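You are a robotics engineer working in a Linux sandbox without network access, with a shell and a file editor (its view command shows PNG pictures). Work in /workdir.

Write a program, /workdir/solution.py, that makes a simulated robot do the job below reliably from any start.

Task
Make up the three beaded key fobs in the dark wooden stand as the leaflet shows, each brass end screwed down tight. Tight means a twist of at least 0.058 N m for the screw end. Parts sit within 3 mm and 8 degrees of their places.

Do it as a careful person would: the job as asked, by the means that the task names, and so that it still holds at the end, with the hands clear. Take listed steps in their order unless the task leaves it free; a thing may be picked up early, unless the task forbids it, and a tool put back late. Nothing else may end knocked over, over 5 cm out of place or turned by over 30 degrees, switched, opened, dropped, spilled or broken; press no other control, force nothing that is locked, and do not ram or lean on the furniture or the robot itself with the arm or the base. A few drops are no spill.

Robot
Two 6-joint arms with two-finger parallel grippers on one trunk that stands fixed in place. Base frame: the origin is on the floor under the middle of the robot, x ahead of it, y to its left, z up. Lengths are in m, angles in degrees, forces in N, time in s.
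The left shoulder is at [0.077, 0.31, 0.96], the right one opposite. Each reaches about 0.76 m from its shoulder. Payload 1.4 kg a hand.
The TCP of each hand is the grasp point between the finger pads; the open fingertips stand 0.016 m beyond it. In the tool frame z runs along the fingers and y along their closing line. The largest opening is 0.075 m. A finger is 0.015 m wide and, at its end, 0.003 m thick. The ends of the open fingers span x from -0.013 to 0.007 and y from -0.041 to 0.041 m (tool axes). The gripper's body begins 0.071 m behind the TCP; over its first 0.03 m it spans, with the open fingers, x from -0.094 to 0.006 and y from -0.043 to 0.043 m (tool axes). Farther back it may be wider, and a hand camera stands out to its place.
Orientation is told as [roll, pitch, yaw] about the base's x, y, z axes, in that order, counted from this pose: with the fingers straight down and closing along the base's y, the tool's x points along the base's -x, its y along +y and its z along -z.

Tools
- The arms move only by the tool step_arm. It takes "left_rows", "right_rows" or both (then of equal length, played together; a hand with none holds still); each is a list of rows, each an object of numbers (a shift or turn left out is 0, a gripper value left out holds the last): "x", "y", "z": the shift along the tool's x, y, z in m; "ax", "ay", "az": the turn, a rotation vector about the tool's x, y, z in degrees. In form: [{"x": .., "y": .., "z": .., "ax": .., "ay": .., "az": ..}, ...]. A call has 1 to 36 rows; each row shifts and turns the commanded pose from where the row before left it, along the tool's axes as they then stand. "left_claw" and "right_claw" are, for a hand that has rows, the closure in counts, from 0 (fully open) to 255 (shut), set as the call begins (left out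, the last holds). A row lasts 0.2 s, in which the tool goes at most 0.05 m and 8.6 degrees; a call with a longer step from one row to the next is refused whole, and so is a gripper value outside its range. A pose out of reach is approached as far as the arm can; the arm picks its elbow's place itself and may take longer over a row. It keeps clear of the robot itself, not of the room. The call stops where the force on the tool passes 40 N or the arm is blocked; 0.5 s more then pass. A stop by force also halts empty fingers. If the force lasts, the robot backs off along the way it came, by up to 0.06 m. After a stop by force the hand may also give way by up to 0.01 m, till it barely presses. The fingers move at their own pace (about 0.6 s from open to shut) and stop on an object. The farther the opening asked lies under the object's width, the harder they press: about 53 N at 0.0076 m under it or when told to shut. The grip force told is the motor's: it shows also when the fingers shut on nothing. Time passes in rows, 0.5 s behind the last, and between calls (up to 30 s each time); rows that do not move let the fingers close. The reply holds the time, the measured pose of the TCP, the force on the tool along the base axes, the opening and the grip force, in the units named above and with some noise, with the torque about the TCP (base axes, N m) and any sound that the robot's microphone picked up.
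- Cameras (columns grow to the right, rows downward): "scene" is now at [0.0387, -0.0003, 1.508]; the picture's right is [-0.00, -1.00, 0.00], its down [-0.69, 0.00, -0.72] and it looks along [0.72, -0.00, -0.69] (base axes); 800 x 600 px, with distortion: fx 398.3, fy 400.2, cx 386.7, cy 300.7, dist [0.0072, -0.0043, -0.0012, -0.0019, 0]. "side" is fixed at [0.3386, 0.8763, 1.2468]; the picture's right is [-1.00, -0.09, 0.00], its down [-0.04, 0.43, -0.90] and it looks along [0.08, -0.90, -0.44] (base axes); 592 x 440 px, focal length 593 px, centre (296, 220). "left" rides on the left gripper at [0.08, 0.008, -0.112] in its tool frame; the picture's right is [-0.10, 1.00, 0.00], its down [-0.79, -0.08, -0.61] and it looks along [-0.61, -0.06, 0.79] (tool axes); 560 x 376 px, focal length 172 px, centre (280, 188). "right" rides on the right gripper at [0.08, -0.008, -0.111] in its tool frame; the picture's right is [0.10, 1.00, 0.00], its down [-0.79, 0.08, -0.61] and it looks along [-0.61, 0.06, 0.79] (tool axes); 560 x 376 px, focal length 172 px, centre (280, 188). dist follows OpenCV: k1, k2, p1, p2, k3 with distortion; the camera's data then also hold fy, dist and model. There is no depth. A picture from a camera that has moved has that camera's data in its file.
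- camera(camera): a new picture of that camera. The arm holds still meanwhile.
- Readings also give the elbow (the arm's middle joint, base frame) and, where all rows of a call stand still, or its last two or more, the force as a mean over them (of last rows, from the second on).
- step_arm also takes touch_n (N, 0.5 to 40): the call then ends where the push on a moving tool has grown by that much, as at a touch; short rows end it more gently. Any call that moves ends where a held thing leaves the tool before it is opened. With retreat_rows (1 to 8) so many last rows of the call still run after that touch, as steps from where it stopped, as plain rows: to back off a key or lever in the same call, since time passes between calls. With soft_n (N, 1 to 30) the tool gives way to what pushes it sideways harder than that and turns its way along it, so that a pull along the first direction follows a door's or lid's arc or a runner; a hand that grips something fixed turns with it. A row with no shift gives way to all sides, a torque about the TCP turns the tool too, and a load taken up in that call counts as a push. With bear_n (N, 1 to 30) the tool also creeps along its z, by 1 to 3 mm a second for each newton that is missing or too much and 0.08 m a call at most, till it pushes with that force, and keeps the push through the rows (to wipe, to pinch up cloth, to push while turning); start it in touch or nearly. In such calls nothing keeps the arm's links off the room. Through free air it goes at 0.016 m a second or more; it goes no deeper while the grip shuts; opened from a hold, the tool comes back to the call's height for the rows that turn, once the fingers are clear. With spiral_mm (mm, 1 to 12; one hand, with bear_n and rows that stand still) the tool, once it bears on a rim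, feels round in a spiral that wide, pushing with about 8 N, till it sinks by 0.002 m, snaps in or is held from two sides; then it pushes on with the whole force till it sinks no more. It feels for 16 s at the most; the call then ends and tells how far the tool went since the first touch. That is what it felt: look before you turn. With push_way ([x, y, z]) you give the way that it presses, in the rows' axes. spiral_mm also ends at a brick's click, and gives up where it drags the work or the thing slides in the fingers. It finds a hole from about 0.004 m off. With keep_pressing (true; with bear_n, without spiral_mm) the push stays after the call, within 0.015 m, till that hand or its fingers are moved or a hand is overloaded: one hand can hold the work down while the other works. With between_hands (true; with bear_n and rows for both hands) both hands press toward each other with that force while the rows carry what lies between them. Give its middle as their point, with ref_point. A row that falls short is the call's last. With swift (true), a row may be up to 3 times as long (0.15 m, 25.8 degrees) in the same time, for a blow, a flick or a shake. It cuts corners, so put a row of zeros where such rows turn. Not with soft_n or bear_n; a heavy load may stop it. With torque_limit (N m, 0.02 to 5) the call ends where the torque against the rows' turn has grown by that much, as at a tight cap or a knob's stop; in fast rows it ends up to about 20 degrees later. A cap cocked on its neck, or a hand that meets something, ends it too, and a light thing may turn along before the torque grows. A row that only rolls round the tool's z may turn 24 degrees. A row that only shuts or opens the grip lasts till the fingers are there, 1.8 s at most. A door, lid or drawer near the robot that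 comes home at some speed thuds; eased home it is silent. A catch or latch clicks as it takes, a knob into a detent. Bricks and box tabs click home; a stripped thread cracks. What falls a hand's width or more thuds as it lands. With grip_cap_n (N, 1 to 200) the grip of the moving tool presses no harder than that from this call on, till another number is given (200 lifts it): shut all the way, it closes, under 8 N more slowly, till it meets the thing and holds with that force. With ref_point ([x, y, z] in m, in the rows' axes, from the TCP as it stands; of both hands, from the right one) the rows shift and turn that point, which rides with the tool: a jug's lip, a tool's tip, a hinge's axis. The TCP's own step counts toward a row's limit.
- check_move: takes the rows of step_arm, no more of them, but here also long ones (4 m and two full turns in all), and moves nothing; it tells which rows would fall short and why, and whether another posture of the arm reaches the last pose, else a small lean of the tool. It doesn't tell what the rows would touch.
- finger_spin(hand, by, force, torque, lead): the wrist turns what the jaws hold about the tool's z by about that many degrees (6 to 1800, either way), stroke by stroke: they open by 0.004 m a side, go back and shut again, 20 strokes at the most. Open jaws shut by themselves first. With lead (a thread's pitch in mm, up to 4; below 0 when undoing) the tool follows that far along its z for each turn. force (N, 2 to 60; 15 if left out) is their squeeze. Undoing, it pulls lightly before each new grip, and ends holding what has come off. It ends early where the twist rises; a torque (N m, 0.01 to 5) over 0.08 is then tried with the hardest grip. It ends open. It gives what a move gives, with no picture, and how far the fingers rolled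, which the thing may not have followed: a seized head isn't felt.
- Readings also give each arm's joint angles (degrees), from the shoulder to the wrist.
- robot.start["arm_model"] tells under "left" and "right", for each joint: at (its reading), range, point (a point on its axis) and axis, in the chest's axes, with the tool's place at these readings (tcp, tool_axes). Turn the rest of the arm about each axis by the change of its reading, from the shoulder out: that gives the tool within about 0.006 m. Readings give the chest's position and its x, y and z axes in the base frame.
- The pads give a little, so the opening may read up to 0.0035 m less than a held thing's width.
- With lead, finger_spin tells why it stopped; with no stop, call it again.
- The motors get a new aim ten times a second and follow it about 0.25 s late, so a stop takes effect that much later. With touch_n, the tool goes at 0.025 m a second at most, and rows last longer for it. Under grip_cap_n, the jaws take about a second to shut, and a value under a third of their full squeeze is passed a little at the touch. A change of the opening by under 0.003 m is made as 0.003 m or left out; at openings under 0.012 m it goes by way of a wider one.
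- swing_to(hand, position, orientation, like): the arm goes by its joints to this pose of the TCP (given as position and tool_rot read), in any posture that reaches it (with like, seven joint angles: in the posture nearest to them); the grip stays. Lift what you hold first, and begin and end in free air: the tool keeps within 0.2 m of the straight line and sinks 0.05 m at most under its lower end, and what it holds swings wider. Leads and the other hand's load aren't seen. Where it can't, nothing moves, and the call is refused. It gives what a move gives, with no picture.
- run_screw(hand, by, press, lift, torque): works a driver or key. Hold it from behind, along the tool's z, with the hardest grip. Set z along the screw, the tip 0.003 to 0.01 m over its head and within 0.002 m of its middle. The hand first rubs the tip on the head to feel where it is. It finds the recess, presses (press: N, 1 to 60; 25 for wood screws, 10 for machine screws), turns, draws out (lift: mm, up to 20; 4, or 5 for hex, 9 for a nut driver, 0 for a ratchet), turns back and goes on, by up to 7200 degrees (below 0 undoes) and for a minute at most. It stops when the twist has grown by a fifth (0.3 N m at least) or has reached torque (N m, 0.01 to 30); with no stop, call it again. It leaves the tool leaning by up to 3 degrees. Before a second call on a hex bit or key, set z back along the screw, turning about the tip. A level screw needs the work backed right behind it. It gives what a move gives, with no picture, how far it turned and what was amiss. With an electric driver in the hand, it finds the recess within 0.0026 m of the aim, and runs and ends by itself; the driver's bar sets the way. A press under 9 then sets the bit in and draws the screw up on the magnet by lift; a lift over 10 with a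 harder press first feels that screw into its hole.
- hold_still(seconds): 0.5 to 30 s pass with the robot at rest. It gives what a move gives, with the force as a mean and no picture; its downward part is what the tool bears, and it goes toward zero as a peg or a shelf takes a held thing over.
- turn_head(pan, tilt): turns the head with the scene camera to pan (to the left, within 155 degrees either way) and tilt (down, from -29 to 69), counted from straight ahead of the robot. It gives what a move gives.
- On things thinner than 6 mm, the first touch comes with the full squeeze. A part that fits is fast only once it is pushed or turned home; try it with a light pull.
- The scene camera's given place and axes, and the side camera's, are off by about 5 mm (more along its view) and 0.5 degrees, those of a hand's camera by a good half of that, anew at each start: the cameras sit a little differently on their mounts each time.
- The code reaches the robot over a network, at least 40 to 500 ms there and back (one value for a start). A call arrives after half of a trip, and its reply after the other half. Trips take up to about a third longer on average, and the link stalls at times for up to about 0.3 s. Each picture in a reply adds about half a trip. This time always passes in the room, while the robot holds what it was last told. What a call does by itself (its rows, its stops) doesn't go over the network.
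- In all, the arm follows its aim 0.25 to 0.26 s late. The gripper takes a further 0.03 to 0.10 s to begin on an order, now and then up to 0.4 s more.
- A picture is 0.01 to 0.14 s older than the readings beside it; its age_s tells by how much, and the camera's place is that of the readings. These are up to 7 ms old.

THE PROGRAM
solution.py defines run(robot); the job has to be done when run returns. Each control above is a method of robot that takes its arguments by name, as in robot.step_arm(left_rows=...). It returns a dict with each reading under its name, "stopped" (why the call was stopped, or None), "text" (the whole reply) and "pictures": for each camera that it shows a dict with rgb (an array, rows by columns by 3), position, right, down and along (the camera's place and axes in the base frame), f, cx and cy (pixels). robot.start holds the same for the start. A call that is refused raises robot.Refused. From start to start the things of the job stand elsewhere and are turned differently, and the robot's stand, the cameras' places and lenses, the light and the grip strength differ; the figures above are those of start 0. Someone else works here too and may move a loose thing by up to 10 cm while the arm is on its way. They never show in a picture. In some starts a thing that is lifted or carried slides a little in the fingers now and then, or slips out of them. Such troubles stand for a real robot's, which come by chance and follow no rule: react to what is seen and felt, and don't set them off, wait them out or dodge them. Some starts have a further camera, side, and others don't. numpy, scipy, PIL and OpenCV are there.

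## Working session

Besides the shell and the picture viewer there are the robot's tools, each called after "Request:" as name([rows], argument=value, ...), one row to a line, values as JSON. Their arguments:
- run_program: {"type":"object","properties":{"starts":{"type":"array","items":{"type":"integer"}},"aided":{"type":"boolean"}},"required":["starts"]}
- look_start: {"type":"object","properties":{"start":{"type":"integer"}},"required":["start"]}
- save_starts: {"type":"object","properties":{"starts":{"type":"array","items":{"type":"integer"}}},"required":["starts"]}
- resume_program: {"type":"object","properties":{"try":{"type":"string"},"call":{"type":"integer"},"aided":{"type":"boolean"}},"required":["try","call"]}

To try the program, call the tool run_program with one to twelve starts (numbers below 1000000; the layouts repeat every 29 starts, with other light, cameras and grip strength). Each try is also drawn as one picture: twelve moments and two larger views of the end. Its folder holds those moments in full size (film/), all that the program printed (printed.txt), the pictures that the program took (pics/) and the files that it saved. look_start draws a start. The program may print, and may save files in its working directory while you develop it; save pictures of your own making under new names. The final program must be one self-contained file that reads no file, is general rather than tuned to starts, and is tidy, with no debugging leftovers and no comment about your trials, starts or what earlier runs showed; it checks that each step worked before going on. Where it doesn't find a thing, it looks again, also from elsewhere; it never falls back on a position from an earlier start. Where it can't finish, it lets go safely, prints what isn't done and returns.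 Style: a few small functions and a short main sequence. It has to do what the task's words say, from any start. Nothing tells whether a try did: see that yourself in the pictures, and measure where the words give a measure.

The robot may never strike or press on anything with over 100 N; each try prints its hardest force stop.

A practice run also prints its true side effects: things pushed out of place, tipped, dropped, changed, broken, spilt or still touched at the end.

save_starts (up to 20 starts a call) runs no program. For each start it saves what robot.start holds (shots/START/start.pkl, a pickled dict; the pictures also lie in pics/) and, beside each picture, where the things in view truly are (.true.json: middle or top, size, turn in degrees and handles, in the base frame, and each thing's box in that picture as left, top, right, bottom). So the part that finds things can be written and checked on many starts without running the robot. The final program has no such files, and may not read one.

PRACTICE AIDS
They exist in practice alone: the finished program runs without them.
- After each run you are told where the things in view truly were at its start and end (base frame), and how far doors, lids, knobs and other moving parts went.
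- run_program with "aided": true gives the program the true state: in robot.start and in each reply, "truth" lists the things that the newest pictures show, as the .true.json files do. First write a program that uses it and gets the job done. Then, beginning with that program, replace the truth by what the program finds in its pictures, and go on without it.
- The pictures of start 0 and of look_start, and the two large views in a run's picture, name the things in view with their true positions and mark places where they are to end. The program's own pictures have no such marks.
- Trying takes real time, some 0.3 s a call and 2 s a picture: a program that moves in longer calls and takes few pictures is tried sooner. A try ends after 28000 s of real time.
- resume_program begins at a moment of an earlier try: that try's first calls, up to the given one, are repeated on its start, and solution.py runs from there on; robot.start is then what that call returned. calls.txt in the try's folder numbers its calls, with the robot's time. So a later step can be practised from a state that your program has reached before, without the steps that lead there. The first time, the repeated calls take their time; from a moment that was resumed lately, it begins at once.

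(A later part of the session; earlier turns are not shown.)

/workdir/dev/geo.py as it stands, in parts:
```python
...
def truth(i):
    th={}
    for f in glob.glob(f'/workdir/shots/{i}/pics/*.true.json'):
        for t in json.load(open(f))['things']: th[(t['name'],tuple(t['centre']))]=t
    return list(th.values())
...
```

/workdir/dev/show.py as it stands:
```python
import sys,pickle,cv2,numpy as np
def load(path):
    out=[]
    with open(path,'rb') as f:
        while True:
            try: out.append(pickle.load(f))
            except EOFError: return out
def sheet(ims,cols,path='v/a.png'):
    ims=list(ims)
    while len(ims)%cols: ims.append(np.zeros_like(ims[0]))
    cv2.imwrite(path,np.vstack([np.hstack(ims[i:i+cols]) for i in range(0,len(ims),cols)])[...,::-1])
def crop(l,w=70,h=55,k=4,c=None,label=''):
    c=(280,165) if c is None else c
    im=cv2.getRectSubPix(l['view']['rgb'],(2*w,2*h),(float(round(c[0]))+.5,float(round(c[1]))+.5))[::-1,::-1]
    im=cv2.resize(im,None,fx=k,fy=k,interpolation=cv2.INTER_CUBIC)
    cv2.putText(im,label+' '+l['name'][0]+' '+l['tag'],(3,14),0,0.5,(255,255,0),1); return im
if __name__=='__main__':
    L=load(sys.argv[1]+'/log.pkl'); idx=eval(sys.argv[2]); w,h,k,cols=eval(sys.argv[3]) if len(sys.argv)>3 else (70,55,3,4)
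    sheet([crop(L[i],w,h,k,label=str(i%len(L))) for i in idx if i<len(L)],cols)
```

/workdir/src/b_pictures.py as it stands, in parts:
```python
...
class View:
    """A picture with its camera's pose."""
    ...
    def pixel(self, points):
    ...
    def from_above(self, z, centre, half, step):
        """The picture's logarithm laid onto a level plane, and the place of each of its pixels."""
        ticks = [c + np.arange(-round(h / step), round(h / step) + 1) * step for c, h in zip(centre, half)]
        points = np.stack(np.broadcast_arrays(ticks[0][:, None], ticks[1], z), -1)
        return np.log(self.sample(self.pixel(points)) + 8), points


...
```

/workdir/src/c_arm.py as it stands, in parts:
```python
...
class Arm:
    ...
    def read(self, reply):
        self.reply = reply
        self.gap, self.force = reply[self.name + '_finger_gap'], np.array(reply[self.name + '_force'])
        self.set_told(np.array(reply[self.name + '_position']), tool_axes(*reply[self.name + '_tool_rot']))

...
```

```bash
cd /workdir; cat dev/e8.py dev/e9.py dev/e10.py dev/e11.py dev/geo.py dev/rect.py; ls runs; ls runs/017_start2 | head -20; du -sh runs v; python3 -c "
import json;print(json.dumps(json.load(open('shots/2/pics/000_scene.true.json')))[:1500])"
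```

```text
def arc(a, centre, held, h0, h1, tilt, dz=0.0, per=5):
    n = int(abs(h1 - h0) / per) + 1
    return [a.joints_for(centre + [0, 0, dz * s] - aim(h0 + (h1 - h0) * s, tilt) @ held, aim(h0 + (h1 - h0) * s, tilt)) for s in np.arange(1, n + 1) / n]
def run(robot):
    L, R = restore(robot, '/workdir/runs/012_start0/pushed.pkl')
    L.move(L.p + [0, 0, 0.016], step=0.004); state(L, 'unload')
    L.send([], claw=150, still=3); L.move(L.p + [0, 0, 0.09], step=0.02); see(L, 'left', 'bead bar')
    R.move(R.p + [-0.02, -0.05, 0.0])
    T = 40
    end = np.array([0.4492, 0.0357, 0.7708]); rot = aim(L.bearing(end), T); goal = tcp_for(end, rot, 0.005)
    L.swing(goal + [0, 0, 0.13], rot, claw=150); see(L, 'above'); L.move(goal + [0, 0, 0.015], rot, step=0.02); see(L, 'above')
    creep(L, goal[:2], rot, goal[2] + 0.0005, step=0.002); state(L, 'at'); see(L, 'at')
    L.send([], claw=255, still=6, grip_cap_n=15); state(L, 'closed'); v = see(L, 'closed')
    held = L.rot.T @ (end - L.p); held[1] = 0; note('held', held)
    L.move(L.p + [0, 0, 0.13], step=0.02); state(L, 'lifted'); see(L, 'lifted', 'bead bar'); note(L.p + L.rot @ held)
    rod = np.array([0.6, 0.0846, 0.838]); H0 = 5; rot = aim(H0, T); base = rod + [0, 0, 0.00775] - rot @ held
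    L.swing(base + [0, 0, 0.04], rot); see(L, 'over'); note(L.p + L.rot @ held)
    L.move(base + [0, 0, 0.012], rot, step=0.005); see(L, 'over')
    L.held = held; store('end', L, R)
    ok = creep(L, base[:2], rot, base[2] - 0.009, step=0.0015, steer_until=base[2] - 0.001, lag=0.011)
    state(L, 'down %s' % ok); v = see(L, 'down', 'bead bar'); note(L.p + L.rot @ held); see(R, 'obs')
    store('down', L, R)
    for k in range(6):
        c = np.r_[rod[:2], (L.p + L.rot @ held)[2]]
        L.send(arc(L, c, held, H0, H0 - 55, T), still=1); state(L, 'turned'); see(L, 'turned', 'bead bar'); note(L.p + L.rot @ held)
        L.send([], claw=165, still=3); state(L, 'open'); see(L, 'open'); see(R, 'obs')
        L.send(arc(L, c, held, H0 - 55, H0, T), still=1); state(L, 'back'); note(L.p + L.rot @ held)
        L.settle(c - rot @ held, rot, across=0.001); note(L.p + L.rot @ held)
        L.send([], claw=255, still=6); state(L, 'shut'); see(L, 'shut', 'bead bar')
def arc(a, centre, held, h0, h1, tilt, dz=0.0, per=5):
    n = int(abs(h1 - h0) / per) + 1
    return [a.joints_for(centre + [0, 0, dz * s] - aim(h0 + (h1 - h0) * s, tilt) @ held, aim(h0 + (h1 - h0) * s, tilt)) for s in np.arange(1, n + 1) / n]
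def run(robot):
    L, R = restore(robot, '/workdir/runs/014_start0/down.pkl')
    held = L.held; T = 40; H0 = 5
    c = np.array([0.6, 0.0846, 0.8435]); rot = aim(H0, T)
    R.move(R.p + [0.0, 0.02, 0.03])
    for k in range(45):
        note('--- stroke', k)
        L.send(arc(L, c, held, H0, H0 - 60, T), still=3); state(L, 'turned'); note(L.p + L.rot @ held, 'heading', np.degrees(np.arctan2(L.rot[1, 2], L.rot[0, 2])).round(1))
        L.send([], claw=165, still=3); state(L, 'open')
        L.send(arc(L, c, held, H0 - 60, H0, T), still=1)
        L.settle(c - rot @ held, rot, across=0.0012, up=0.001); note(L.p + L.rot @ held)
        if k % 2 == 0: see(L, 'open', 'bead bar')
        L.send([], claw=255, still=7, grip_cap_n=8); state(L, 'shut')
        c[2] -= 0.0001
def arc(a, centre, held, h0, h1, tilt, dz=0.0, per=5):
    n = int(abs(h1 - h0) / per) + 1
    return [a.joints_for(centre + [0, 0, dz * s] - aim(h0 + (h1 - h0) * s, tilt) @ held, aim(h0 + (h1 - h0) * s, tilt)) for s in np.arange(1, n + 1) / n]
def head(a): return np.degrees(np.arctan2(a.rot[1, 2], a.rot[0, 2])).round(1)
def run(robot):
    L, R = restore(robot, '/workdir/runs/014_start0/down.pkl')
    held = L.held; T = 40; H0 = 5
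    c = np.array([0.6, 0.0846, 0.8392]); rot = aim(H0, T)
    L.send([], claw=165, still=3)
    for grip, limit, per in [(0, .04, 5), (0, .08, 8), (0, .06, 2), (8, .05, 2), (8, .08, 2), (12, .08, 2), (20, .08, 2), (20, .08, 8), (20, .12, 2), (20, .16, 2), (20, None, 5), (30, .25, 2), (30, None, 5), (60, None, 5), (60, None, 5), (20, .08, 2)]:
        note('--- stroke', grip, limit, per)
        if grip: L.send([], claw=255, still=6, grip_cap_n=grip); state(L, 'shut')
        r = L.send(arc(L, c, held, H0, H0 - 40, T, per=per), still=0, **({'torque_limit': limit} if limit else {})); state(L, 'turned'); note(L.p + L.rot @ held, 'heading', head(L))
        if limit and grip == 8: note(r['text'])
        note('tq', [robot.hold_still(seconds=0.5)['left_torque'][2] for _ in range(3)])
        L.send([], claw=165, still=2)
        L.send(arc(L, c, held, head(L), H0, T, per=8), still=0)
        L.settle(c - rot @ held, rot, across=0.0012, up=0.0015)
        if grip: see(L, 'open', 'bead bar')
import time
def tilt_for(a, p):
    d = np.hypot(p[0] - 0.06, p[1] - 0.3 * a.side)
    return float(np.clip(28 + (d - 0.55) * 200, 28, 46))
def hover(a, p, heights, tag, name=''):
    rot = aim(a.bearing(p), tilt_for(a, p))
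    if a.joints_for(p + [0, 0, 0.13], rot) is None: note('skip', tag); return
    a.move(np.r_[a.p[:2], max(a.p[2], 0.885)], still=0)
    a.swing(np.r_[p[:2], 0.89], rot, claw=125)
    for h in heights:
        a.move(np.r_[p[:2], h], rot); see(a, tag)
def run(robot):
    t0 = time.time()
    L, R = Arm(robot, 'left'), Arm(robot, 'right'); origin = np.zeros(2)
    for a in (L, R): a.origin = origin; park(a)
    robot.turn_head(pan=-3, tilt=56)
    reply = robot.camera(camera='scene'); scene = View(reply['pictures']['scene']); truth = reply['truth']
    pickle.dump(reply, open('scene.pkl', 'wb'))
    stand, score = find_stand([scene], (0.58, -0.05), (0.15, 0.2)); note('stand', stand, score)
    for a in (R, L):
        views = []
        for i, (x, y, z, h, t) in enumerate([(.44, .14, .92, 0, 18), (.45, .12, .9, 15, 25), (.48, .16, .91, -20, 35), (stand[0] - .03, .08, .91, 0, 45), (.44, .0, .9, -20, 20), (stand[0] - .05, -.05, .9, 15, 42), (.48, .24, .88, 15, 25), (.42, .1, .88, -10, 10)]):
            p = np.array([x, y * a.side, z]); a.swing(p, aim(a.bearing(p) + h * a.side, t)); TAG[0] = 'cal'; views.append(a.look(seek=i < 4))
        seen, score = find_stand(views[1:], stand, (0.06, 0.06)); shift = stand - seen; note('seen', seen, score, shift)
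        if a is R: origin += shift
        else: shift = np.round(shift / MAT_PITCH) * MAT_PITCH; note('left over', stand - seen - shift)
        a.sights = [(q, play, rot, at + np.r_[shift, 0], w) for q, play, rot, at, w in a.sights]; a.errors[3:5] += shift; a.refit(3); a.drift = None; a.read(a.reply)
        note(a.name, 'errors', a.errors.round(4))
        beads = sorted([t for t in truth if 'bar' not in t['name'].split() and t['centre'][1] * a.side > (0.0 if a is L else 0.1)], key=lambda t: t['centre'][0])
        for b in (beads[1], beads[-2]):
            hover(a, np.array(b['centre']), (0.83, 0.79), 'bead')
        bars = sorted([t for t in truth if t['name'] == 'bead bar'], key=lambda t: t['centre'][1] * a.side)
        p = np.array(bars[-1]['centre']); hover(a, p, (0.89, 0.865), 'bar')
        a.move(a.p + [0, 0, 0.03], still=0)
        hover(a, np.r_[stand[0], stand[1] + 0.075 * a.side, 0.77], (0.89, 0.865), 'slot')
        a.move(a.p + [0, 0, 0.03], still=0)
        park(a)
    pickle.dump(origin, open('origin.pkl', 'wb'))
    print('real', time.time() - t0)
import numpy as np, cv2, pickle, json, glob
from scipy.spatial.transform import Rotation as Rot
np.set_printoptions(precision=4,suppress=True,linewidth=200)
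def project(p, X):
    X=np.asarray(X,float); d=X-p['position']
    z=d@p['along']; x=d@p['right']/z; y=d@p['down']/z
    if 'dist' in p:
        k1,k2,p1,p2,k3=p['dist']; r=x*x+y*y; g=1+k1*r+k2*r*r+k3*r**3
        x,y=x*g+2*p1*x*y+p2*(r+2*x*x), y*g+p1*(r+2*y*y)+2*p2*x*y
    return np.stack([p['cx']+p['f']*x,p['cy']+p.get('fy',p['f'])*y],-1)
def ortho(p,x0,x1,y0,y1,z,res):
    xs=np.arange(x1,x0,-res); ys=np.arange(y1,y0,-res)
    X=np.stack(np.broadcast_arrays(xs[:,None],ys[None,:],z),-1)
    uv=project(p,X).astype(np.float32)
    return cv2.remap(p['rgb'],uv[...,0],uv[...,1],cv2.INTER_CUBIC)
def truth(i):
    th={}
    for f in glob.glob(f'/workdir/shots/{i}/pics/*.true.json'):
        for t in json.load(open(f))['things']: th[(t['name'],tuple(t['centre']))]=t
    return list(th.values())
def start(i): return pickle.load(open(f'/workdir/shots/{i}/start.pkl','rb'))
import sys; sys.path.insert(0,'dev')
from show import *
from core import *
np.set_printoptions(precision=4, suppress=True, linewidth=200)
def mk(l):
    v=View.__new__(View); v.__dict__.update(l['view']); return v
def rect(v,o,a,b,ra,rb,res=0.0001,grid=0.005,gain=1.0):
    A=np.arange(ra[0],ra[1],res); B=np.arange(rb[1],rb[0],-res)
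    X=o+A[None,:,None]*a+B[:,None,None]*b; uv=v.pixel(X).astype(np.float32)
    im=cv2.remap(v.rgb,uv[...,0],uv[...,1],cv2.INTER_CUBIC); im=(255*(im/255.)**(1/gain)).astype(np.uint8)
    if grid:
      for x in np.arange(np.ceil(ra[0]/grid)*grid,ra[1],grid):
        for y in np.arange(np.ceil(rb[0]/grid)*grid,rb[1],grid):
            cv2.circle(im,(int(round((x-ra[0])/res)),int(round((rb[1]-y)/res))),1,(255,0,0) if abs(x)<1e-6 or abs(y)<1e-6 else (0,255,0),-1)
    return im
002_start1
003_start0
004_start0
004_start11
005_start0
006_start0
006_start11
007_start0
008_start0
009_start0
010_start0
011_start0
012_start0
013_start0
014_start0
015_start0
016_start0
017_start1
017_start10
017_start11
017_start12
017_start2
017_start3
017_start4
017_start5
017_start6
017_start7
017_start8
017_start9
calls.txt
film
film.png
log.pkl
notes.txt
origin.pkl
pics
printed.txt
scene.pkl
solution.py
749M	runs
380M	v
{"time_s": 0.0, "things": [{"name": "bead bar", "centre": [0.455, 0.033, 0.789], "size": [0.014, 0.013, 0.09], "yaw": -89.0, "tilt": 0, "foot_top_z": [0.744, 0.834], "box": [309, 306, 318, 324]}, {"name": "bead bar", "centre": [0.456, -0.017, 0.789], "size": [0.014, 0.013, 0.09], "yaw": -89.0, "tilt": 0, "foot_top_z": [0.744, 0.834], "box": [331, 300, 339, 318]}, {"name": "bead bar", "centre": [0.458, -0.067, 0.789], "size": [0.014, 0.013, 0.09], "yaw": -89.0, "tilt": 0, "foot_top_z": [0.744, 0.834], "box": [352, 294, 358, 313]}, {"name": "black disc bead", "centre": [0.568, 0.224, 0.749], "size": [0.021, 0.021, 0.01], "yaw": 77.0, "tilt": 0, "foot_top_z": [0.744, 0.754], "box": [229, 301, 238, 310]}, {"name": "orange barrel bead", "centre": [0.465, -0.265, 0.751], "size": [0.017, 0.017, 0.015], "yaw": 77.0, "tilt": 0, "foot_top_z": [0.744, 0.759], "box": [426, 288, 431, 296]},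 {"name": "white disc bead", "centre": [0.505, -0.322, 0.749], "size": [0.021, 0.021, 0.01], "yaw": 77.0, "tilt": 0, "foot_top_z": [0.744, 0.754], "box": [438, 274, 446, 280]}, {"name": "orange barrel bead", "centre": [0.455, -0.314, 0.751], "size": [0.017, 0.017, 0.015], "yaw": 77.0, "tilt": 0, "foot_top_z": [0.744, 0.759], "box": [443, 286, 451, 294]}, {"name": "black disc bead", "centre": [0.521, 0.231, 0.749], "size": [0.021, 0.021, 0.01], "yaw": 77.0, "tilt": 0, "foot_top_z": [0.744, 0.754], "box": [226, 318, 236, 327]}, {"name": "blue barrel bead", "centre": [0.51, -0.278, 0.751], "size": [0.017, 
```

View /workdir/start0/pics/000_scene.png

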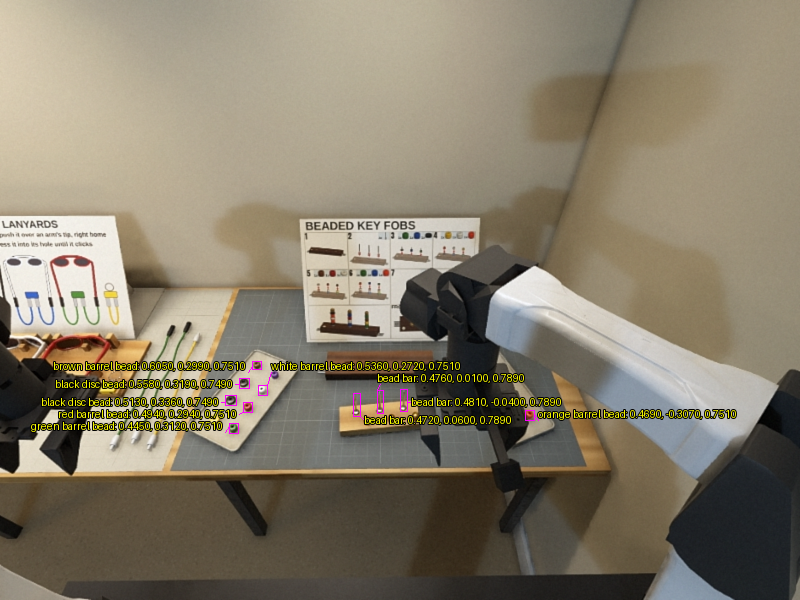

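```bash
cd /workdir; du -sh v/*; cat > dev/lab.py <<'E'
import sys,pickle,time,os; sys.path.insert(0,'dev')
from show import load, sheet
import glob
for f in sorted(glob.glob('src/[a-y]_*.py')): exec(compile(open(f).read(),f,'exec'))
np.set_printoptions(precision=4, suppress=True, linewidth=200)
def record(*a): pass
def note(*a): print(*a)
def mk(d):
    v=View.__new__(View); v.__dict__.update(d); v.image=cv2.GaussianBlur(v.rgb.astype(np.float32),(0,0),0.5); return v
def data(): return pickle.load(open('v/data.pkl','rb'))
def top(v,z,c,half,step,gain=1.0):
    log,P=v.from_above(z,c,half,step); im=(np.exp(log)-8).clip(0,255)
    return (255*(im/255)**(1/gain)).astype(np.uint8)[::-1,::-1].copy()
E
cat > v/a.py <<'E'
exec(open('dev/lab.py').read())
D=data(); ims=[]
for s in (2,3,4,5,6,7):
    v=mk(D[s]['scene']); ims.append(top(v,0.751,D[s]['stand']-[0.03,0],(0.22,0.42),0.0012))
sheet(ims,2)
E
export OMP_NUM_THREADS=1; python3 v/a.py
```

```text
27M	v/G0.pkl
30M	v/G11.pkl
27M	v/H0.pkl
30M	v/H11.pkl
2.2M	v/a.png
4.0K	v/a.py
1.1M	v/b.png
4.0K	v/b.py
30M	v/cal0.pkl
30M	v/cal11.pkl
207M	v/data.pkl
4.0K	v/leaf.py
```

View /workdir/v/a.png

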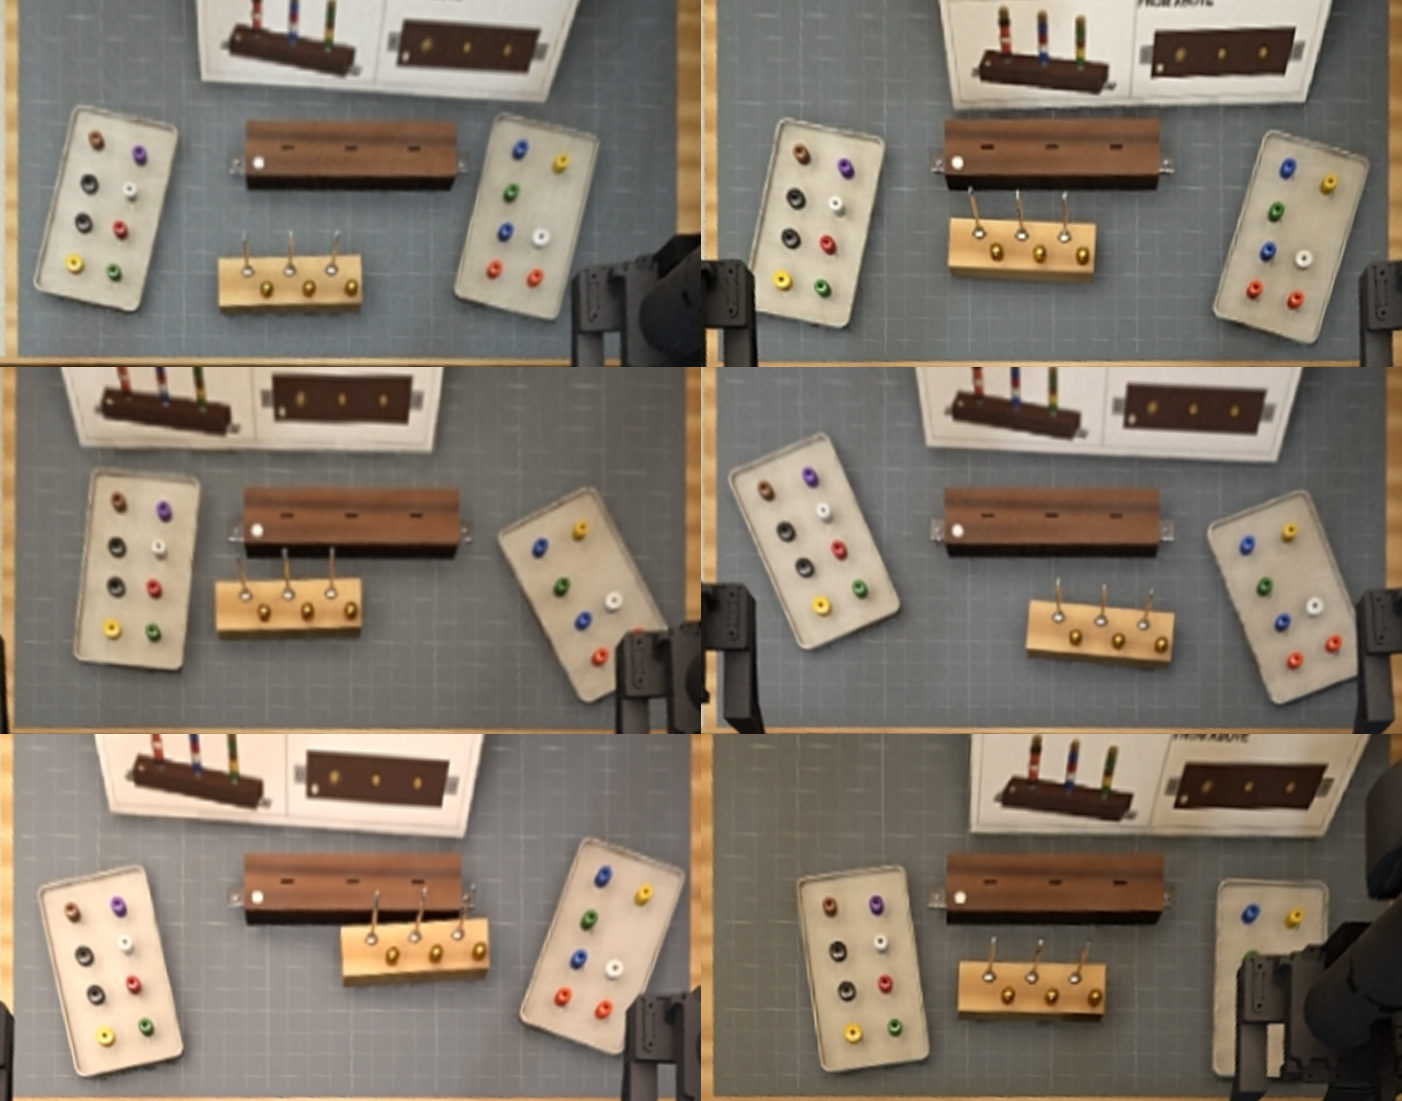

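```bash
cd /workdir; rm v/G*.pkl v/H*.pkl v/cal*.pkl; cat > v/a.py <<'E'
exec(open('dev/lab.py').read())
D=data(); ims=[]
for s in (2,4,7,9):
    vs=[mk(v) for v in D[s]['views'] if v['tag']!='cal']
    T=np.array([t['centre'] for t in D[s]['truth']])
    pick=[v for v in vs if v.tag=='bead'][:4]+[v for v in vs if v.tag=='bar'][:2]+[v for v in vs if v.tag=='slot'][:2]
    for v in pick:
        p=v.tool[0]; z={'bead':0.751,'bar':0.79,'slot':0.766}[v.tag]
        c=v.pixel(np.r_[p[:2],z]); im=cv2.getRectSubPix(v.rgb,(86,86),(float(round(c[0]))+.5,float(round(c[1]))+.5))[::-1,::-1]
        ims.append(cv2.resize(im,None,fx=2.3,fy=2.3,interpolation=cv2.INTER_CUBIC))
sheet(ims,8)
E
export OMP_NUM_THREADS=1; python3 v/a.py; python3 - <<'E'
import sys; sys.path.insert(0,'dev')
from geo import *
for i in range(20):
    T=truth(i); b=[t for t in T if t['name']=='bead bar']
    print(i,len(T),[ (t['name'].split()[0],*t['centre'][:2]) for t in sorted(T,key=lambda t:-t['centre'][0])[:2]], b[0]['yaw'] if b else '')
E
```

```text
0 16 [('brown', 0.605, 0.299), ('yellow', 0.601, -0.254)] -85.0
1 16 [('brown', 0.661, 0.129), ('yellow', 0.639, -0.427)] -64.0
2 16 [('brown', 0.618, 0.215), ('blue', 0.61, -0.296)] -89.0
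3 16 [('brown', 0.603, 0.307), ('blue', 0.585, -0.269)] -93.0
4 16 [('brown', 0.625, 0.235), ('yellow', 0.593, -0.312)] -89.0
5 16 [('brown', 0.588, 0.349), ('white', 0.562, 0.279)] -95.0
6 16 [('blue', 0.617, -0.335), ('yellow', 0.595, -0.382)] -87.0
7 16 [('brown', 0.53, 0.123), ('blue', 0.524, -0.373)] -91.0
8 16 [('yellow', 0.619, -0.313), ('blue', 0.616, -0.261)] -93.0
9 16 [('blue', 0.568, -0.328), ('yellow', 0.558, -0.379)] -87.0
10 16 [('blue', 0.6, -0.34), ('yellow', 0.593, -0.392)] -105.0
11 16 [('yellow', 0.641, -0.267), ('brown', 0.624, 0.298)] -81.0
12 16 [('blue', 0.5, -0.354), ('yellow', 0.488, -0.405)] -115.0
13 16 [('blue', 0.703, -0.266), ('yellow', 0.692, -0.317)] -61.0
14 16 [('brown', 0.687, 0.286), ('black', 0.636, 0.29)] -90.0
15 16 [('brown', 0.507, 0.294), ('yellow', 0.491, -0.342)] -125.0
16 16 [('blue', 0.569, -0.305), ('yellow', 0.568, -0.357)] -111.0
17 16 [('blue', 0.577, -0.227), ('yellow', 0.566, -0.278)] -79.0
18 16 [('brown', 0.627, 0.204), ('blue', 0.611, -0.32)] -63.0
19 16 [('brown', 0.637, 0.289), ('black', 0.586, 0.287)] -86.0
```

View /workdir/v/a.png

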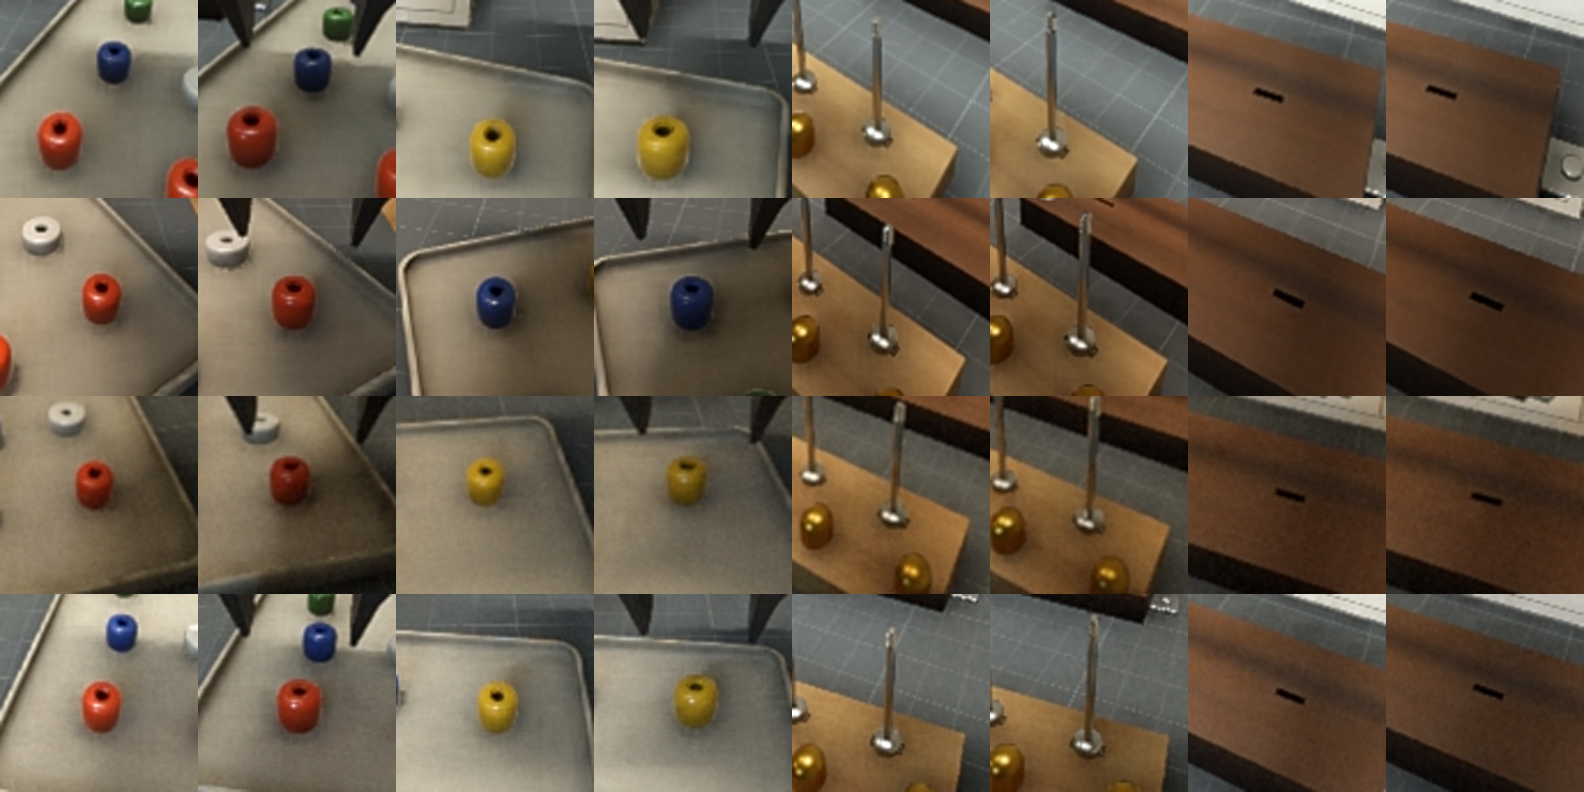

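```bash
cd /workdir; cat > v/a.py <<'E'
exec(open('dev/lab.py').read())
from geo import truth,start
D=data()
S=[(s,mk(D[s]['scene']),D[s]['stand'],D[s]['truth']) for s in D]
def ring(r0,r1,ex=1.0):
    x,y=np.mgrid[-22:23,-22:23]; r=np.hypot(x/ex,y); k=((r>=r0)&(r<=r1)).astype(np.float32); return k/k.sum()
rows={}
for s,v,stand,T in S:
    log,P=v.from_above(0.751,stand-[0.03,0],(0.21,0.40),0.001)
    warm=log[...,0]-log[...,2]; ok=(log.mean(2)>4.1)&(log.max(2)-log.min(2)<0.5); m=ok&(warm<np.percentile(warm[ok],40)); tone=np.median(log[m],0); log=log-tone
    inner=cv2.filter2D(log,-1,ring(2.5,6.5,1.15)); outer=cv2.filter2D(log,-1,ring(13,17,1.15)); sd=np.sqrt((cv2.filter2D(log**2,-1,ring(13,17,1.15))-outer**2).sum(2).clip(0))
    sc=np.linalg.norm(inner-outer,axis=2)/(sd+0.05)
    pk=np.argwhere((sc==ndi.maximum_filter(sc,19))&(sc>0.9))
    out=[]
    for i,j in pk:
        p=P[i,j]; d=[np.hypot(*(p[:2]-t['centre'][:2])) for t in T]; n=T[np.argmin(d)]['name'] if min(d)<0.018 else '?'
        c=inner[i,j]; f=np.array([c[0]-c[1],c[2]-c[1],c.mean()])
        if n=='?': out.append('(%.2f %.2f|%.1f|%.2f %.2f %.2f)'%(*(p[:2]-stand),sc[i,j],*f))
        else: rows.setdefault(n,[]).append(np.r_[f,sc[i,j],(p[:2]-T[np.argmin(d)]['centre'][:2])*1000,outer[i,j].mean()])
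    print(s,np.exp(tone).round(),len(out),' '.join(out) if s<4 else '')
np.set_printoptions(precision=2)
for n,r in rows.items():
    r=np.array(r); print('%-20s'%n,len(r),r.mean(0),r.std(0),r[:,3].min().round(1))
E
export OMP_NUM_THREADS=1; python3 v/a.py
```

```text
2 [117. 122. 123.] 146 (-0.24 -0.39|1.2|0.02 0.07 -1.44) (-0.24 -0.33|1.3|0.07 -0.06 -0.91) (-0.24 0.40|1.0|0.15 -0.19 0.18) (-0.24 -0.27|1.3|0.03 -0.04 -0.75) (-0.23 -0.28|1.2|0.06 -0.04 -0.31) (-0.22 -0.32|1.6|-0.02 0.00 -0.12) (-0.22 -0.19|1.0|-0.01 0.00 -0.02) (-0.22 -0.34|1.1|0.05 -0.04 -0.53) (-0.22 0.30|0.9|0.01 -0.02 0.08) (-0.21 -0.30|2.5|0.04 -0.03 -1.02) (-0.21 -0.36|1.0|0.02 0.04 -1.30) (-0.21 -0.27|1.4|0.05 -0.02 -0.96) (-0.20 -0.33|1.4|0.06 -0.01 -1.06) (-0.20 -0.23|1.2|0.00 -0.01 -0.32) (-0.20 -0.21|1.1|-0.01 -0.01 -0.31) (-0.19 -0.34|1.3|0.06 -0.03 -0.50) (-0.19 -0.18|1.0|-0.01 -0.01 -0.28) (-0.19 0.28|1.3|0.04 -0.07 -0.31) (-0.18 -0.27|1.4|0.06 -0.04 -0.96) (-0.18 -0.24|1.0|0.08 -0.11 0.36) (-0.18 0.11|1.2|0.16 -0.26 -0.55) (-0.18 0.14|1.4|0.16 -0.28 -0.50) (-0.18 -0.01|1.3|0.14 -0.20 -0.49) (-0.18 0.04|1.2|0.16 -0.27 -0.58) (-0.18 0.08|1.2|0.16 -0.28 -0.54) (-0.18 0.02|1.3|0.19 -0.29 -0.57) (-0.18 0.25|1.1|0.02 -0.04 -0.26) (-0.18 0.30|1.1|0.05 -0.06 -0.27) (-0.18 -0.15|1.3|0.03 -0.05 -0.48) (-0.18 -0.35|1.0|0.06 -0.06 -1.14) (-0.18 0.33|1.1|0.05 -0.07 -0.27) (-0.17 0.26|1.1|0.08 -0.11 0.49) (-0.17 0.34|1.3|0.03 -0.04 -0.27) (-0.17 0.15|1.2|0.18 -0.31 0.46) (-0.17 0.12|1.0|0.20 -0.34 0.40) (-0.17 0.02|0.9|0.23 -0.35 0.28) (-0.17 0.07|1.0|0.21 -0.35 0.36) (-0.16 -0.40|1.7|0.05 0.00 -1.19) (-0.16 0.24|1.1|0.02 -0.04 -0.23) (-0.16 -0.13|1.0|0.09 -0.12 0.35) (-0.16 -0.27|1.4|0.05 -0.03 -0.88) (-0.16 0.10|8.2|0.32 -0.88 -0.32) (-0.15 0.00|3.4|0.33 -0.84 -0.23) (-0.15 0.05|8.3|0.35 -0.93 -0.35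) (-0.15 -0.32|2.4|0.02 0.03 -1.35) (-0.15 0.17|0.9|0.03 -0.04 -0.04) (-0.15 -0.29|0.9|0.07 -0.03 -0.54) (-0.13 -0.40|1.3|0.10 -0.07 -0.74) (-0.13 -0.38|1.7|0.09 -0.05 -1.78) (-0.13 0.33|3.9|0.16 -0.63 0.19) (-0.13 -0.01|1.2|0.19 -0.32 0.44) (-0.13 0.15|1.3|0.17 -0.29 0.46) (-0.13 0.11|1.0|0.19 -0.33 0.41) (-0.13 0.09|1.1|0.18 -0.32 0.44) (-0.12 0.06|1.1|0.18 -0.32 0.42) (-0.12 -0.12|1.0|0.02 -0.03 -0.13) (-0.12 0.23|1.1|0.02 -0.03 -0.20) (-0.11 -0.23|1.0|0.08 -0.10 0.28) (-0.10 0.23|1.1|0.02 -0.03 -0.17) (-0.10 -0.28|0.9|-0.00 -0.00 -0.23) (-0.10 -0.13|1.0|0.02 -0.03 -0.14) (-0.09 0.07|1.4|0.03 -0.03 0.18) (-0.09 0.02|1.2|0.01 -0.01 0.14) (-0.09 -0.35|1.1|0.01 0.01 -0.11) (-0.07 -0.40|1.4|0.24 -0.36 0.13) (-0.07 -0.29|0.9|-0.01 -0.02 -0.25) (-0.05 0.22|1.2|0.02 -0.04 -0.21) (-0.03 -0.12|2.2|0.26 -0.18 -1.59) (-0.03 -0.09|1.6|0.30 -0.20 -1.67) (-0.03 -0.07|1.5|0.29 -0.19 -1.61) (-0.03 -0.04|1.5|0.33 -0.23 -1.64) (-0.03 -0.02|1.5|0.28 -0.21 -1.60) (-0.03 -0.00|1.5|0.30 -0.21 -1.54) (-0.03 0.03|1.6|0.30 -0.22 -1.56) (-0.03 0.06|1.5|0.30 -0.15 -1.49) (-0.03 0.09|1.6|0.24 -0.23 -1.59) (-0.03 0.11|2.2|0.27 -0.18 -1.51) (-0.03 -0.40|1.5|0.23 -0.35 0.16) (-0.01 -0.32|1.0|-0.00 -0.00 -0.11) (-0.01 -0.14|1.0|0.06 -0.05 -0.08) (-0.01 0.14|1.1|0.07 -0.05 0.11) (-0.00 -0.30|0.9|-0.01 -0.02 -0.25) (0.00 0.11|4.0|0.18 -0.12 0.30) (0.00 0.25|10.6|0.29 0.33 -0.25) (0.01 0.20|1.1|0.03 -0.04 -0.15) (0.01 0.03|1.0|0.38 -0.34 -0.19) (0.01 0.05|1.0|0.38 -0.35 -0.19) (0.02 -0.40|1.8|0.24 -0.36 0.13) (0.02 -0.08|2.4|0.37 -0.31 -0.51) (0.02 -0.00|1.8|0.38 -0.33 -0.48) (0.02 0.40|0.9|0.09 -0.13 0.19) (0.02 0.08|1.4|0.38 -0.32 -0.38) (0.02 -0.10|0.9|0.34 -0.27 -0.36) (0.02 -0.12|1.1|0.34 -0.27 -0.39) (0.02 -0.03|1.5|0.39 -0.31 -0.43) (0.03 0.02|1.3|0.38 -0.31 -0.41) (0.03 0.05|1.3|0.38 -0.31 -0.41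) (0.03 0.35|1.0|0.01 -0.02 0.06) (0.03 0.12|1.3|0.34 -0.26 -0.28) (0.03 -0.19|0.9|0.09 -0.12 0.37) (0.04 -0.15|1.5|0.00 -0.00 -0.07) (0.04 0.32|0.9|0.08 -0.09 0.50) (0.06 -0.40|1.8|0.25 -0.39 0.06) (0.06 -0.21|1.3|0.02 -0.03 -0.28) (0.06 -0.30|1.1|-0.00 -0.01 -0.10) (0.07 0.23|1.0|0.02 -0.02 0.09) (0.07 0.01|0.9|0.02 0.00 -0.19) (0.08 0.14|1.0|0.00 -0.01 -0.14) (0.08 0.16|1.1|0.01 -0.02 -0.13) (0.09 0.00|1.1|0.05 -0.04 0.49) (0.09 -0.40|1.2|0.31 -0.47 -0.16) (0.09 0.02|1.2|0.06 -0.04 0.50) (0.10 0.05|1.1|0.06 -0.04 0.55) (0.10 0.17|1.0|0.07 -0.06 0.47) (0.11 0.19|1.0|0.02 -0.03 -0.10) (0.11 -0.32|0.9|-0.01 -0.00 -0.19) (0.11 0.03|0.9|0.29 -0.18 -0.89) (0.11 -0.21|1.0|0.35 -0.18 -0.94) (0.12 -0.08|1.1|0.32 -0.19 -0.84) (0.12 0.25|0.9|0.02 -0.02 0.06) (0.12 -0.40|1.9|0.25 -0.38 0.03) (0.12 -0.24|1.0|0.08 -0.09 0.42) (0.12 0.08|0.9|0.31 -0.18 -0.87) (0.12 0.00|1.2|0.34 -0.20 -0.78) (0.13 -0.19|5.5|0.29 -0.41 -0.56) (0.13 0.40|0.9|0.09 -0.14 0.16) (0.13 -0.14|5.5|0.28 -0.41 -0.53) (0.13 0.14|1.4|0.28 -0.20 -0.86) (0.14 -0.09|7.9|0.25 -0.36 -0.35) (0.14 -0.07|0.9|0.32 -0.21 -0.82) (0.15 -0.22|1.2|0.33 -0.22 -0.94) (0.15 0.01|1.0|0.06 -0.05 0.58) (0.15 0.28|1.0|0.02 -0.02 0.06) (0.15 0.04|1.1|0.06 -0.05 0.57) (0.15 0.06|0.9|0.06 -0.03 0.58) (0.16 -0.07|1.1|0.31 -0.20 -0.81) (0.16 0.08|1.0|0.06 -0.04 0.61) (0.16 0.10|0.9|0.07 -0.05 0.57) (0.16 -0.35|1.2|-0.01 0.01 -0.23) (0.16 0.02|1.8|0.07 -0.29 -0.34) (0.17 -0.40|1.7|0.26 -0.41 -0.05) (0.17 0.33|1.4|0.01 -0.02 0.11) (0.17 0.25|1.0|0.01 -0.02 0.04) (0.18 -0.28|0.9|0.01 -0.05 -0.60) (0.18 0.07|2.3|0.24 0.18 -0.24) (0.18 0.11|1.4|0.35 -0.15 -0.06)
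3 [119. 123. 120.] 158 (-0.24 -0.37|1.1|0.04 -0.00 -0.70) (-0.24 -0.28|1.3|0.01 -0.01 -0.20) (-0.24 0.40|1.4|0.06 -0.07 0.04) (-0.23 0.36|1.3|0.07 -0.06 -1.35) (-0.23 -0.39|1.2|0.08 -0.03 -0.39) (-0.22 -0.35|0.9|-0.00 0.01 -0.14) (-0.22 0.37|1.0|0.09 -0.06 -0.61) (-0.22 0.40|2.0|0.06 -0.07 0.04) (-0.22 -0.27|1.2|0.05 -0.07 -0.56) (-0.21 -0.31|1.0|0.10 -0.11 0.33) (-0.21 -0.40|1.9|0.05 -0.02 -1.09) (-0.21 0.27|1.0|-0.00 -0.00 -0.23) (-0.21 0.38|1.6|0.10 -0.07 -1.30) (-0.21 -0.38|1.2|0.07 -0.02 -0.97) (-0.20 -0.23|1.5|0.05 -0.10 -0.66) (-0.20 0.29|1.4|0.02 -0.02 -0.26) (-0.20 0.24|1.3|0.03 -0.05 -0.42) (-0.20 0.31|1.1|0.00 -0.00 -0.19) (-0.20 -0.33|0.9|0.00 -0.00 -0.32) (-0.20 0.36|1.1|0.09 -0.09 -1.28) (-0.19 0.34|1.1|0.01 -0.01 -0.22) (-0.19 0.37|1.0|0.08 -0.08 -0.67) (-0.18 -0.34|0.9|0.01 -0.01 -0.32) (-0.18 -0.40|1.7|0.06 -0.06 -0.71) (-0.18 -0.20|1.0|0.09 -0.11 0.31) (-0.18 0.38|1.0|0.10 -0.07 -0.79) (-0.18 0.35|0.9|0.08 -0.11 0.49) (-0.17 -0.38|1.2|0.06 -0.04 -0.90) (-0.16 0.23|1.1|0.03 -0.06 -0.39) (-0.16 0.36|1.2|0.12 -0.19 -1.21) (-0.16 -0.19|1.0|0.01 -0.01 -0.16) (-0.15 -0.35|1.1|0.01 -0.02 -0.37) (-0.15 0.40|2.1|0.08 -0.06 -0.89) (-0.15 0.32|4.3|0.16 -0.88 0.15) (-0.15 -0.28|0.9|0.12 -0.15 0.34) (-0.15 -0.04|1.0|0.17 -0.25 -0.41) (-0.14 -0.01|0.9|0.21 -0.32 -0.39) (-0.14 0.36|1.1|0.12 -0.15 -1.00) (-0.14 -0.10|1.0|-0.00 -0.01 0.06) (-0.14 0.03|0.9|0.19 -0.32 -0.38) (-0.14 0.06|1.0|0.18 -0.28 -0.41) (-0.14 -0.40|1.2|0.08 -0.05 -0.75) (-0.14 0.11|1.4|0.19 -0.33 -0.46) (-0.13 -0.01|0.9|0.26 -0.38 0.28) (-0.13 0.03|1.1|0.24 -0.38 0.36) (-0.13 0.22|1.0|0.03 -0.05 -0.30) (-0.12 0.08|1.0|0.23 -0.38 0.39) (-0.12 -0.06|0.9|0.01 -0.02 -0.30) (-0.12 -0.35|1.0|0.01 -0.02 -0.35) (-0.12 0.12|1.3|0.21 -0.35 0.44) (-0.12 -0.04|5.5|0.35 -1.01 -0.32) (-0.11 0.01|7.4|0.37 -1.07 -0.36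) (-0.11 0.07|7.1|0.38 -1.02 -0.42) (-0.10 -0.06|0.9|0.04 -0.04 -0.28) (-0.10 0.22|1.1|0.03 -0.04 -0.31) (-0.10 -0.21|1.0|0.02 -0.01 -0.17) (-0.09 -0.08|0.9|-0.00 -0.00 0.02) (-0.09 -0.04|1.2|0.22 -0.36 0.43) (-0.08 0.00|1.0|0.21 -0.36 0.43) (-0.08 0.02|1.0|0.22 -0.37 0.43) (-0.08 0.05|1.1|0.21 -0.35 0.44) (-0.08 0.07|1.1|0.21 -0.35 0.45) (-0.08 0.12|1.3|0.21 -0.34 0.43) (-0.07 -0.37|1.1|0.01 -0.02 -0.38) (-0.07 -0.22|1.0|0.01 -0.01 -0.16) (-0.07 0.21|1.3|0.03 -0.04 -0.36) (-0.05 -0.22|1.0|-0.00 -0.01 -0.15) (-0.05 0.04|0.9|0.05 -0.04 -0.03) (-0.03 0.17|1.3|0.00 -0.00 0.10) (-0.03 0.37|1.0|0.00 0.00 0.12) (-0.03 0.00|1.7|0.34 -0.24 -1.69) (-0.03 0.06|1.5|0.32 -0.21 -1.59) (-0.03 0.07|1.4|0.27 -0.22 -1.63) (-0.03 0.11|2.3|0.26 -0.19 -1.86) (-0.03 -0.12|2.1|0.33 -0.27 -1.56) (-0.03 -0.09|1.5|0.35 -0.26 -1.61) (-0.03 -0.04|1.6|0.39 -0.21 -1.68) (-0.03 0.03|1.3|0.34 -0.25 -1.51) (-0.03 0.08|1.5|0.30 -0.23 -1.68) (-0.03 0.20|1.0|0.03 -0.05 -0.24) (-0.02 -0.39|0.9|0.02 -0.02 -0.34) (-0.02 -0.23|1.0|0.01 -0.01 -0.14) (-0.01 0.25|8.6|0.40 0.54 -0.34) (-0.01 -0.18|0.9|0.00 -0.00 0.01) (-0.01 -0.14|1.5|0.08 -0.05 0.09) (-0.01 0.14|1.1|0.07 -0.05 0.08) (-0.00 0.20|1.1|0.02 -0.04 -0.21) (0.00 0.11|4.8|0.18 -0.15 0.29) (0.00 -0.24|1.0|0.01 -0.01 -0.17) (0.01 0.02|1.1|0.39 -0.34 -0.20) (0.01 0.21|1.0|0.08 -0.11 0.49) (0.01 0.05|0.9|0.40 -0.36 -0.24) (0.01 -0.18|1.0|0.01 0.00 0.01) (0.02 -0.08|3.0|0.39 -0.33 -0.59) (0.02 0.08|2.5|0.45 -0.42 -0.62) (0.02 -0.00|2.0|0.40 -0.35 -0.54) (0.02 -0.23|0.9|0.00 0.01 -0.03) (0.02 -0.12|1.1|0.36 -0.27 -0.39) (0.02 -0.10|1.0|0.33 -0.26 -0.36) (0.03 -0.03|1.4|0.38 -0.31 -0.43) (0.03 0.02|1.3|0.40 -0.31 -0.44) (0.03 0.05|1.3|0.40 -0.33 -0.46) (0.03 0.10|1.2|0.37 -0.31 -0.40) (0.03 0.12|1.2|0.36 -0.27 -0.39) (0.04 -0.12|1.0|0.36 -0.31 -0.24) (0.04 -0.08|1.0|0.35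 -0.29 -0.21) (0.04 -0.02|1.0|0.36 -0.29 -0.21) (0.04 0.06|1.0|0.36 -0.31 -0.25) (0.04 0.00|1.0|0.35 -0.30 -0.22) (0.05 0.29|0.9|0.02 -0.03 -0.01) (0.05 0.10|1.0|0.13 -0.12 -0.39) (0.05 0.02|1.0|0.13 -0.10 -0.45) (0.05 0.06|1.2|0.13 -0.11 -0.51) (0.05 -0.03|1.1|0.11 -0.07 -0.47) (0.05 0.01|1.0|0.11 -0.09 -0.42) (0.05 -0.14|1.0|0.02 -0.03 -0.39) (0.05 -0.09|1.2|0.09 -0.08 -0.52) (0.05 -0.07|1.1|0.08 -0.07 -0.46) (0.06 -0.18|1.0|0.01 -0.01 -0.27) (0.06 -0.22|1.1|0.01 -0.02 -0.30) (0.06 -0.27|1.1|0.01 -0.01 -0.40) (0.06 -0.23|1.0|0.01 -0.02 -0.29) (0.06 -0.29|1.0|0.01 -0.01 -0.38) (0.06 0.20|1.1|0.00 -0.01 0.09) (0.06 0.35|1.0|-0.00 -0.01 0.11) (0.06 0.26|0.9|0.00 -0.01 0.09) (0.07 0.30|1.1|0.01 -0.00 0.11) (0.07 -0.06|1.2|0.07 -0.04 0.45) (0.07 -0.04|1.3|0.07 -0.05 0.47) (0.08 -0.30|0.9|0.06 -0.04 0.45) (0.08 0.13|0.9|0.03 -0.05 -0.11) (0.08 -0.32|1.0|0.01 -0.01 -0.41) (0.09 -0.05|1.1|0.30 -0.16 -0.93) (0.09 -0.01|0.9|0.31 -0.17 -0.96) (0.10 0.04|1.0|0.37 -0.25 -1.11) (0.10 0.08|1.5|0.37 -0.28 -1.10) (0.10 -0.06|1.3|0.36 -0.23 -0.81) (0.11 -0.15|1.1|0.35 -0.22 -0.90) (0.11 -0.32|1.0|0.00 -0.02 -0.50) (0.11 -0.28|1.2|0.34 -0.23 -0.98) (0.12 -0.31|1.0|0.06 -0.05 0.52) (0.12 -0.16|9.3|0.26 -0.37 -0.34) (0.12 -0.05|1.1|0.07 -0.05 0.63) (0.13 -0.20|6.2|0.30 -0.42 -0.55) (0.13 -0.02|1.1|0.08 -0.05 0.62) (0.13 -0.25|6.0|0.31 -0.43 -0.57) (0.13 -0.00|1.0|0.07 -0.03 0.59) (0.13 -0.33|0.9|0.01 -0.03 -0.57) (0.13 0.02|1.0|0.09 -0.07 0.57) (0.13 0.04|0.9|0.12 -0.09 0.53) (0.14 0.07|1.0|0.10 -0.09 0.54) (0.14 -0.13|1.2|0.34 -0.22 -0.89) (0.15 -0.29|1.3|0.34 -0.23 -0.99) (0.15 -0.04|2.2|-0.01 -0.40 -0.46) (0.15 0.01|2.2|0.43 0.08 -0.49) (0.16 -0.04|2.2|0.07 -0.46 -0.41) (0.16 -0.34|0.9|0.03 -0.04 -0.66) (0.16 0.06|3.7|0.47 -0.38 -0.82)
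4 [120. 118. 111.] 128 
5 [116. 117. 115.] 139 
6 [146. 140. 136.] 116 
7 [105. 101.  90.] 161 
8 [117. 119. 115.] 181 
9 [127. 128. 119.] 151 
10 [123. 123. 115.] 185 
12 [118. 122. 117.] 178 
orange barrel bead   19 [ 0.59 -0.3  -0.49  7.25  1.84 -2.58  0.06] [0.36 0.18 0.28 4.58 5.91 5.4  0.4 ] 0.9
green barrel bead    18 [-0.2  -0.5  -0.46 10.55  1.78 -0.72  0.37] [0.07 0.09 0.15 3.01 5.12 4.99 0.15] 1.3
bead bar             34 [ 0.21 -0.35  0.05  2.22  4.65 -1.12  0.26] [0.05 0.21 0.18 1.99 9.62 4.98 0.17] 0.9
white disc bead      14 [ 0.07 -0.06  0.15  1.87 -1.   -1.57  0.11] [0.02 0.04 0.54 0.92 6.71 7.81 0.4 ] 0.9
blue barrel bead     18 [-0.17  0.43 -0.44 10.31  2.06 -2.11  0.27] [0.09 0.16 0.12 3.43 5.62 6.24 0.23] 1.0
red barrel bead      10 [ 0.79 -0.13 -0.34 11.14  2.7   1.2   0.47] [0.09 0.02 0.06 1.87 4.58 2.56 0.03] 8.0
black disc bead      20 [ 0.09 -0.08 -0.34  9.26  1.95  1.4   0.47] [0.01 0.01 0.1  1.36 4.54 3.09 0.04] 6.7
white barrel bead    11 [ 0.07 -0.08  0.33  2.57  0.82 -0.73  0.49] [0.03 0.04 0.17 0.41 5.56 4.29 0.04] 1.8
yellow barrel bead   9 [ 0.23 -0.99 -0.09  7.03  3.   -2.11  0.31] [0.03 0.08 0.09 2.09 6.43 5.99 0.03] 1.2
brown barrel bead    10 [ 0.36 -0.34 -0.38 11.88  3.9   1.8   0.47] [0.03 0.04 0.1  2.65 4.78 2.86 0.03] 9.0
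```

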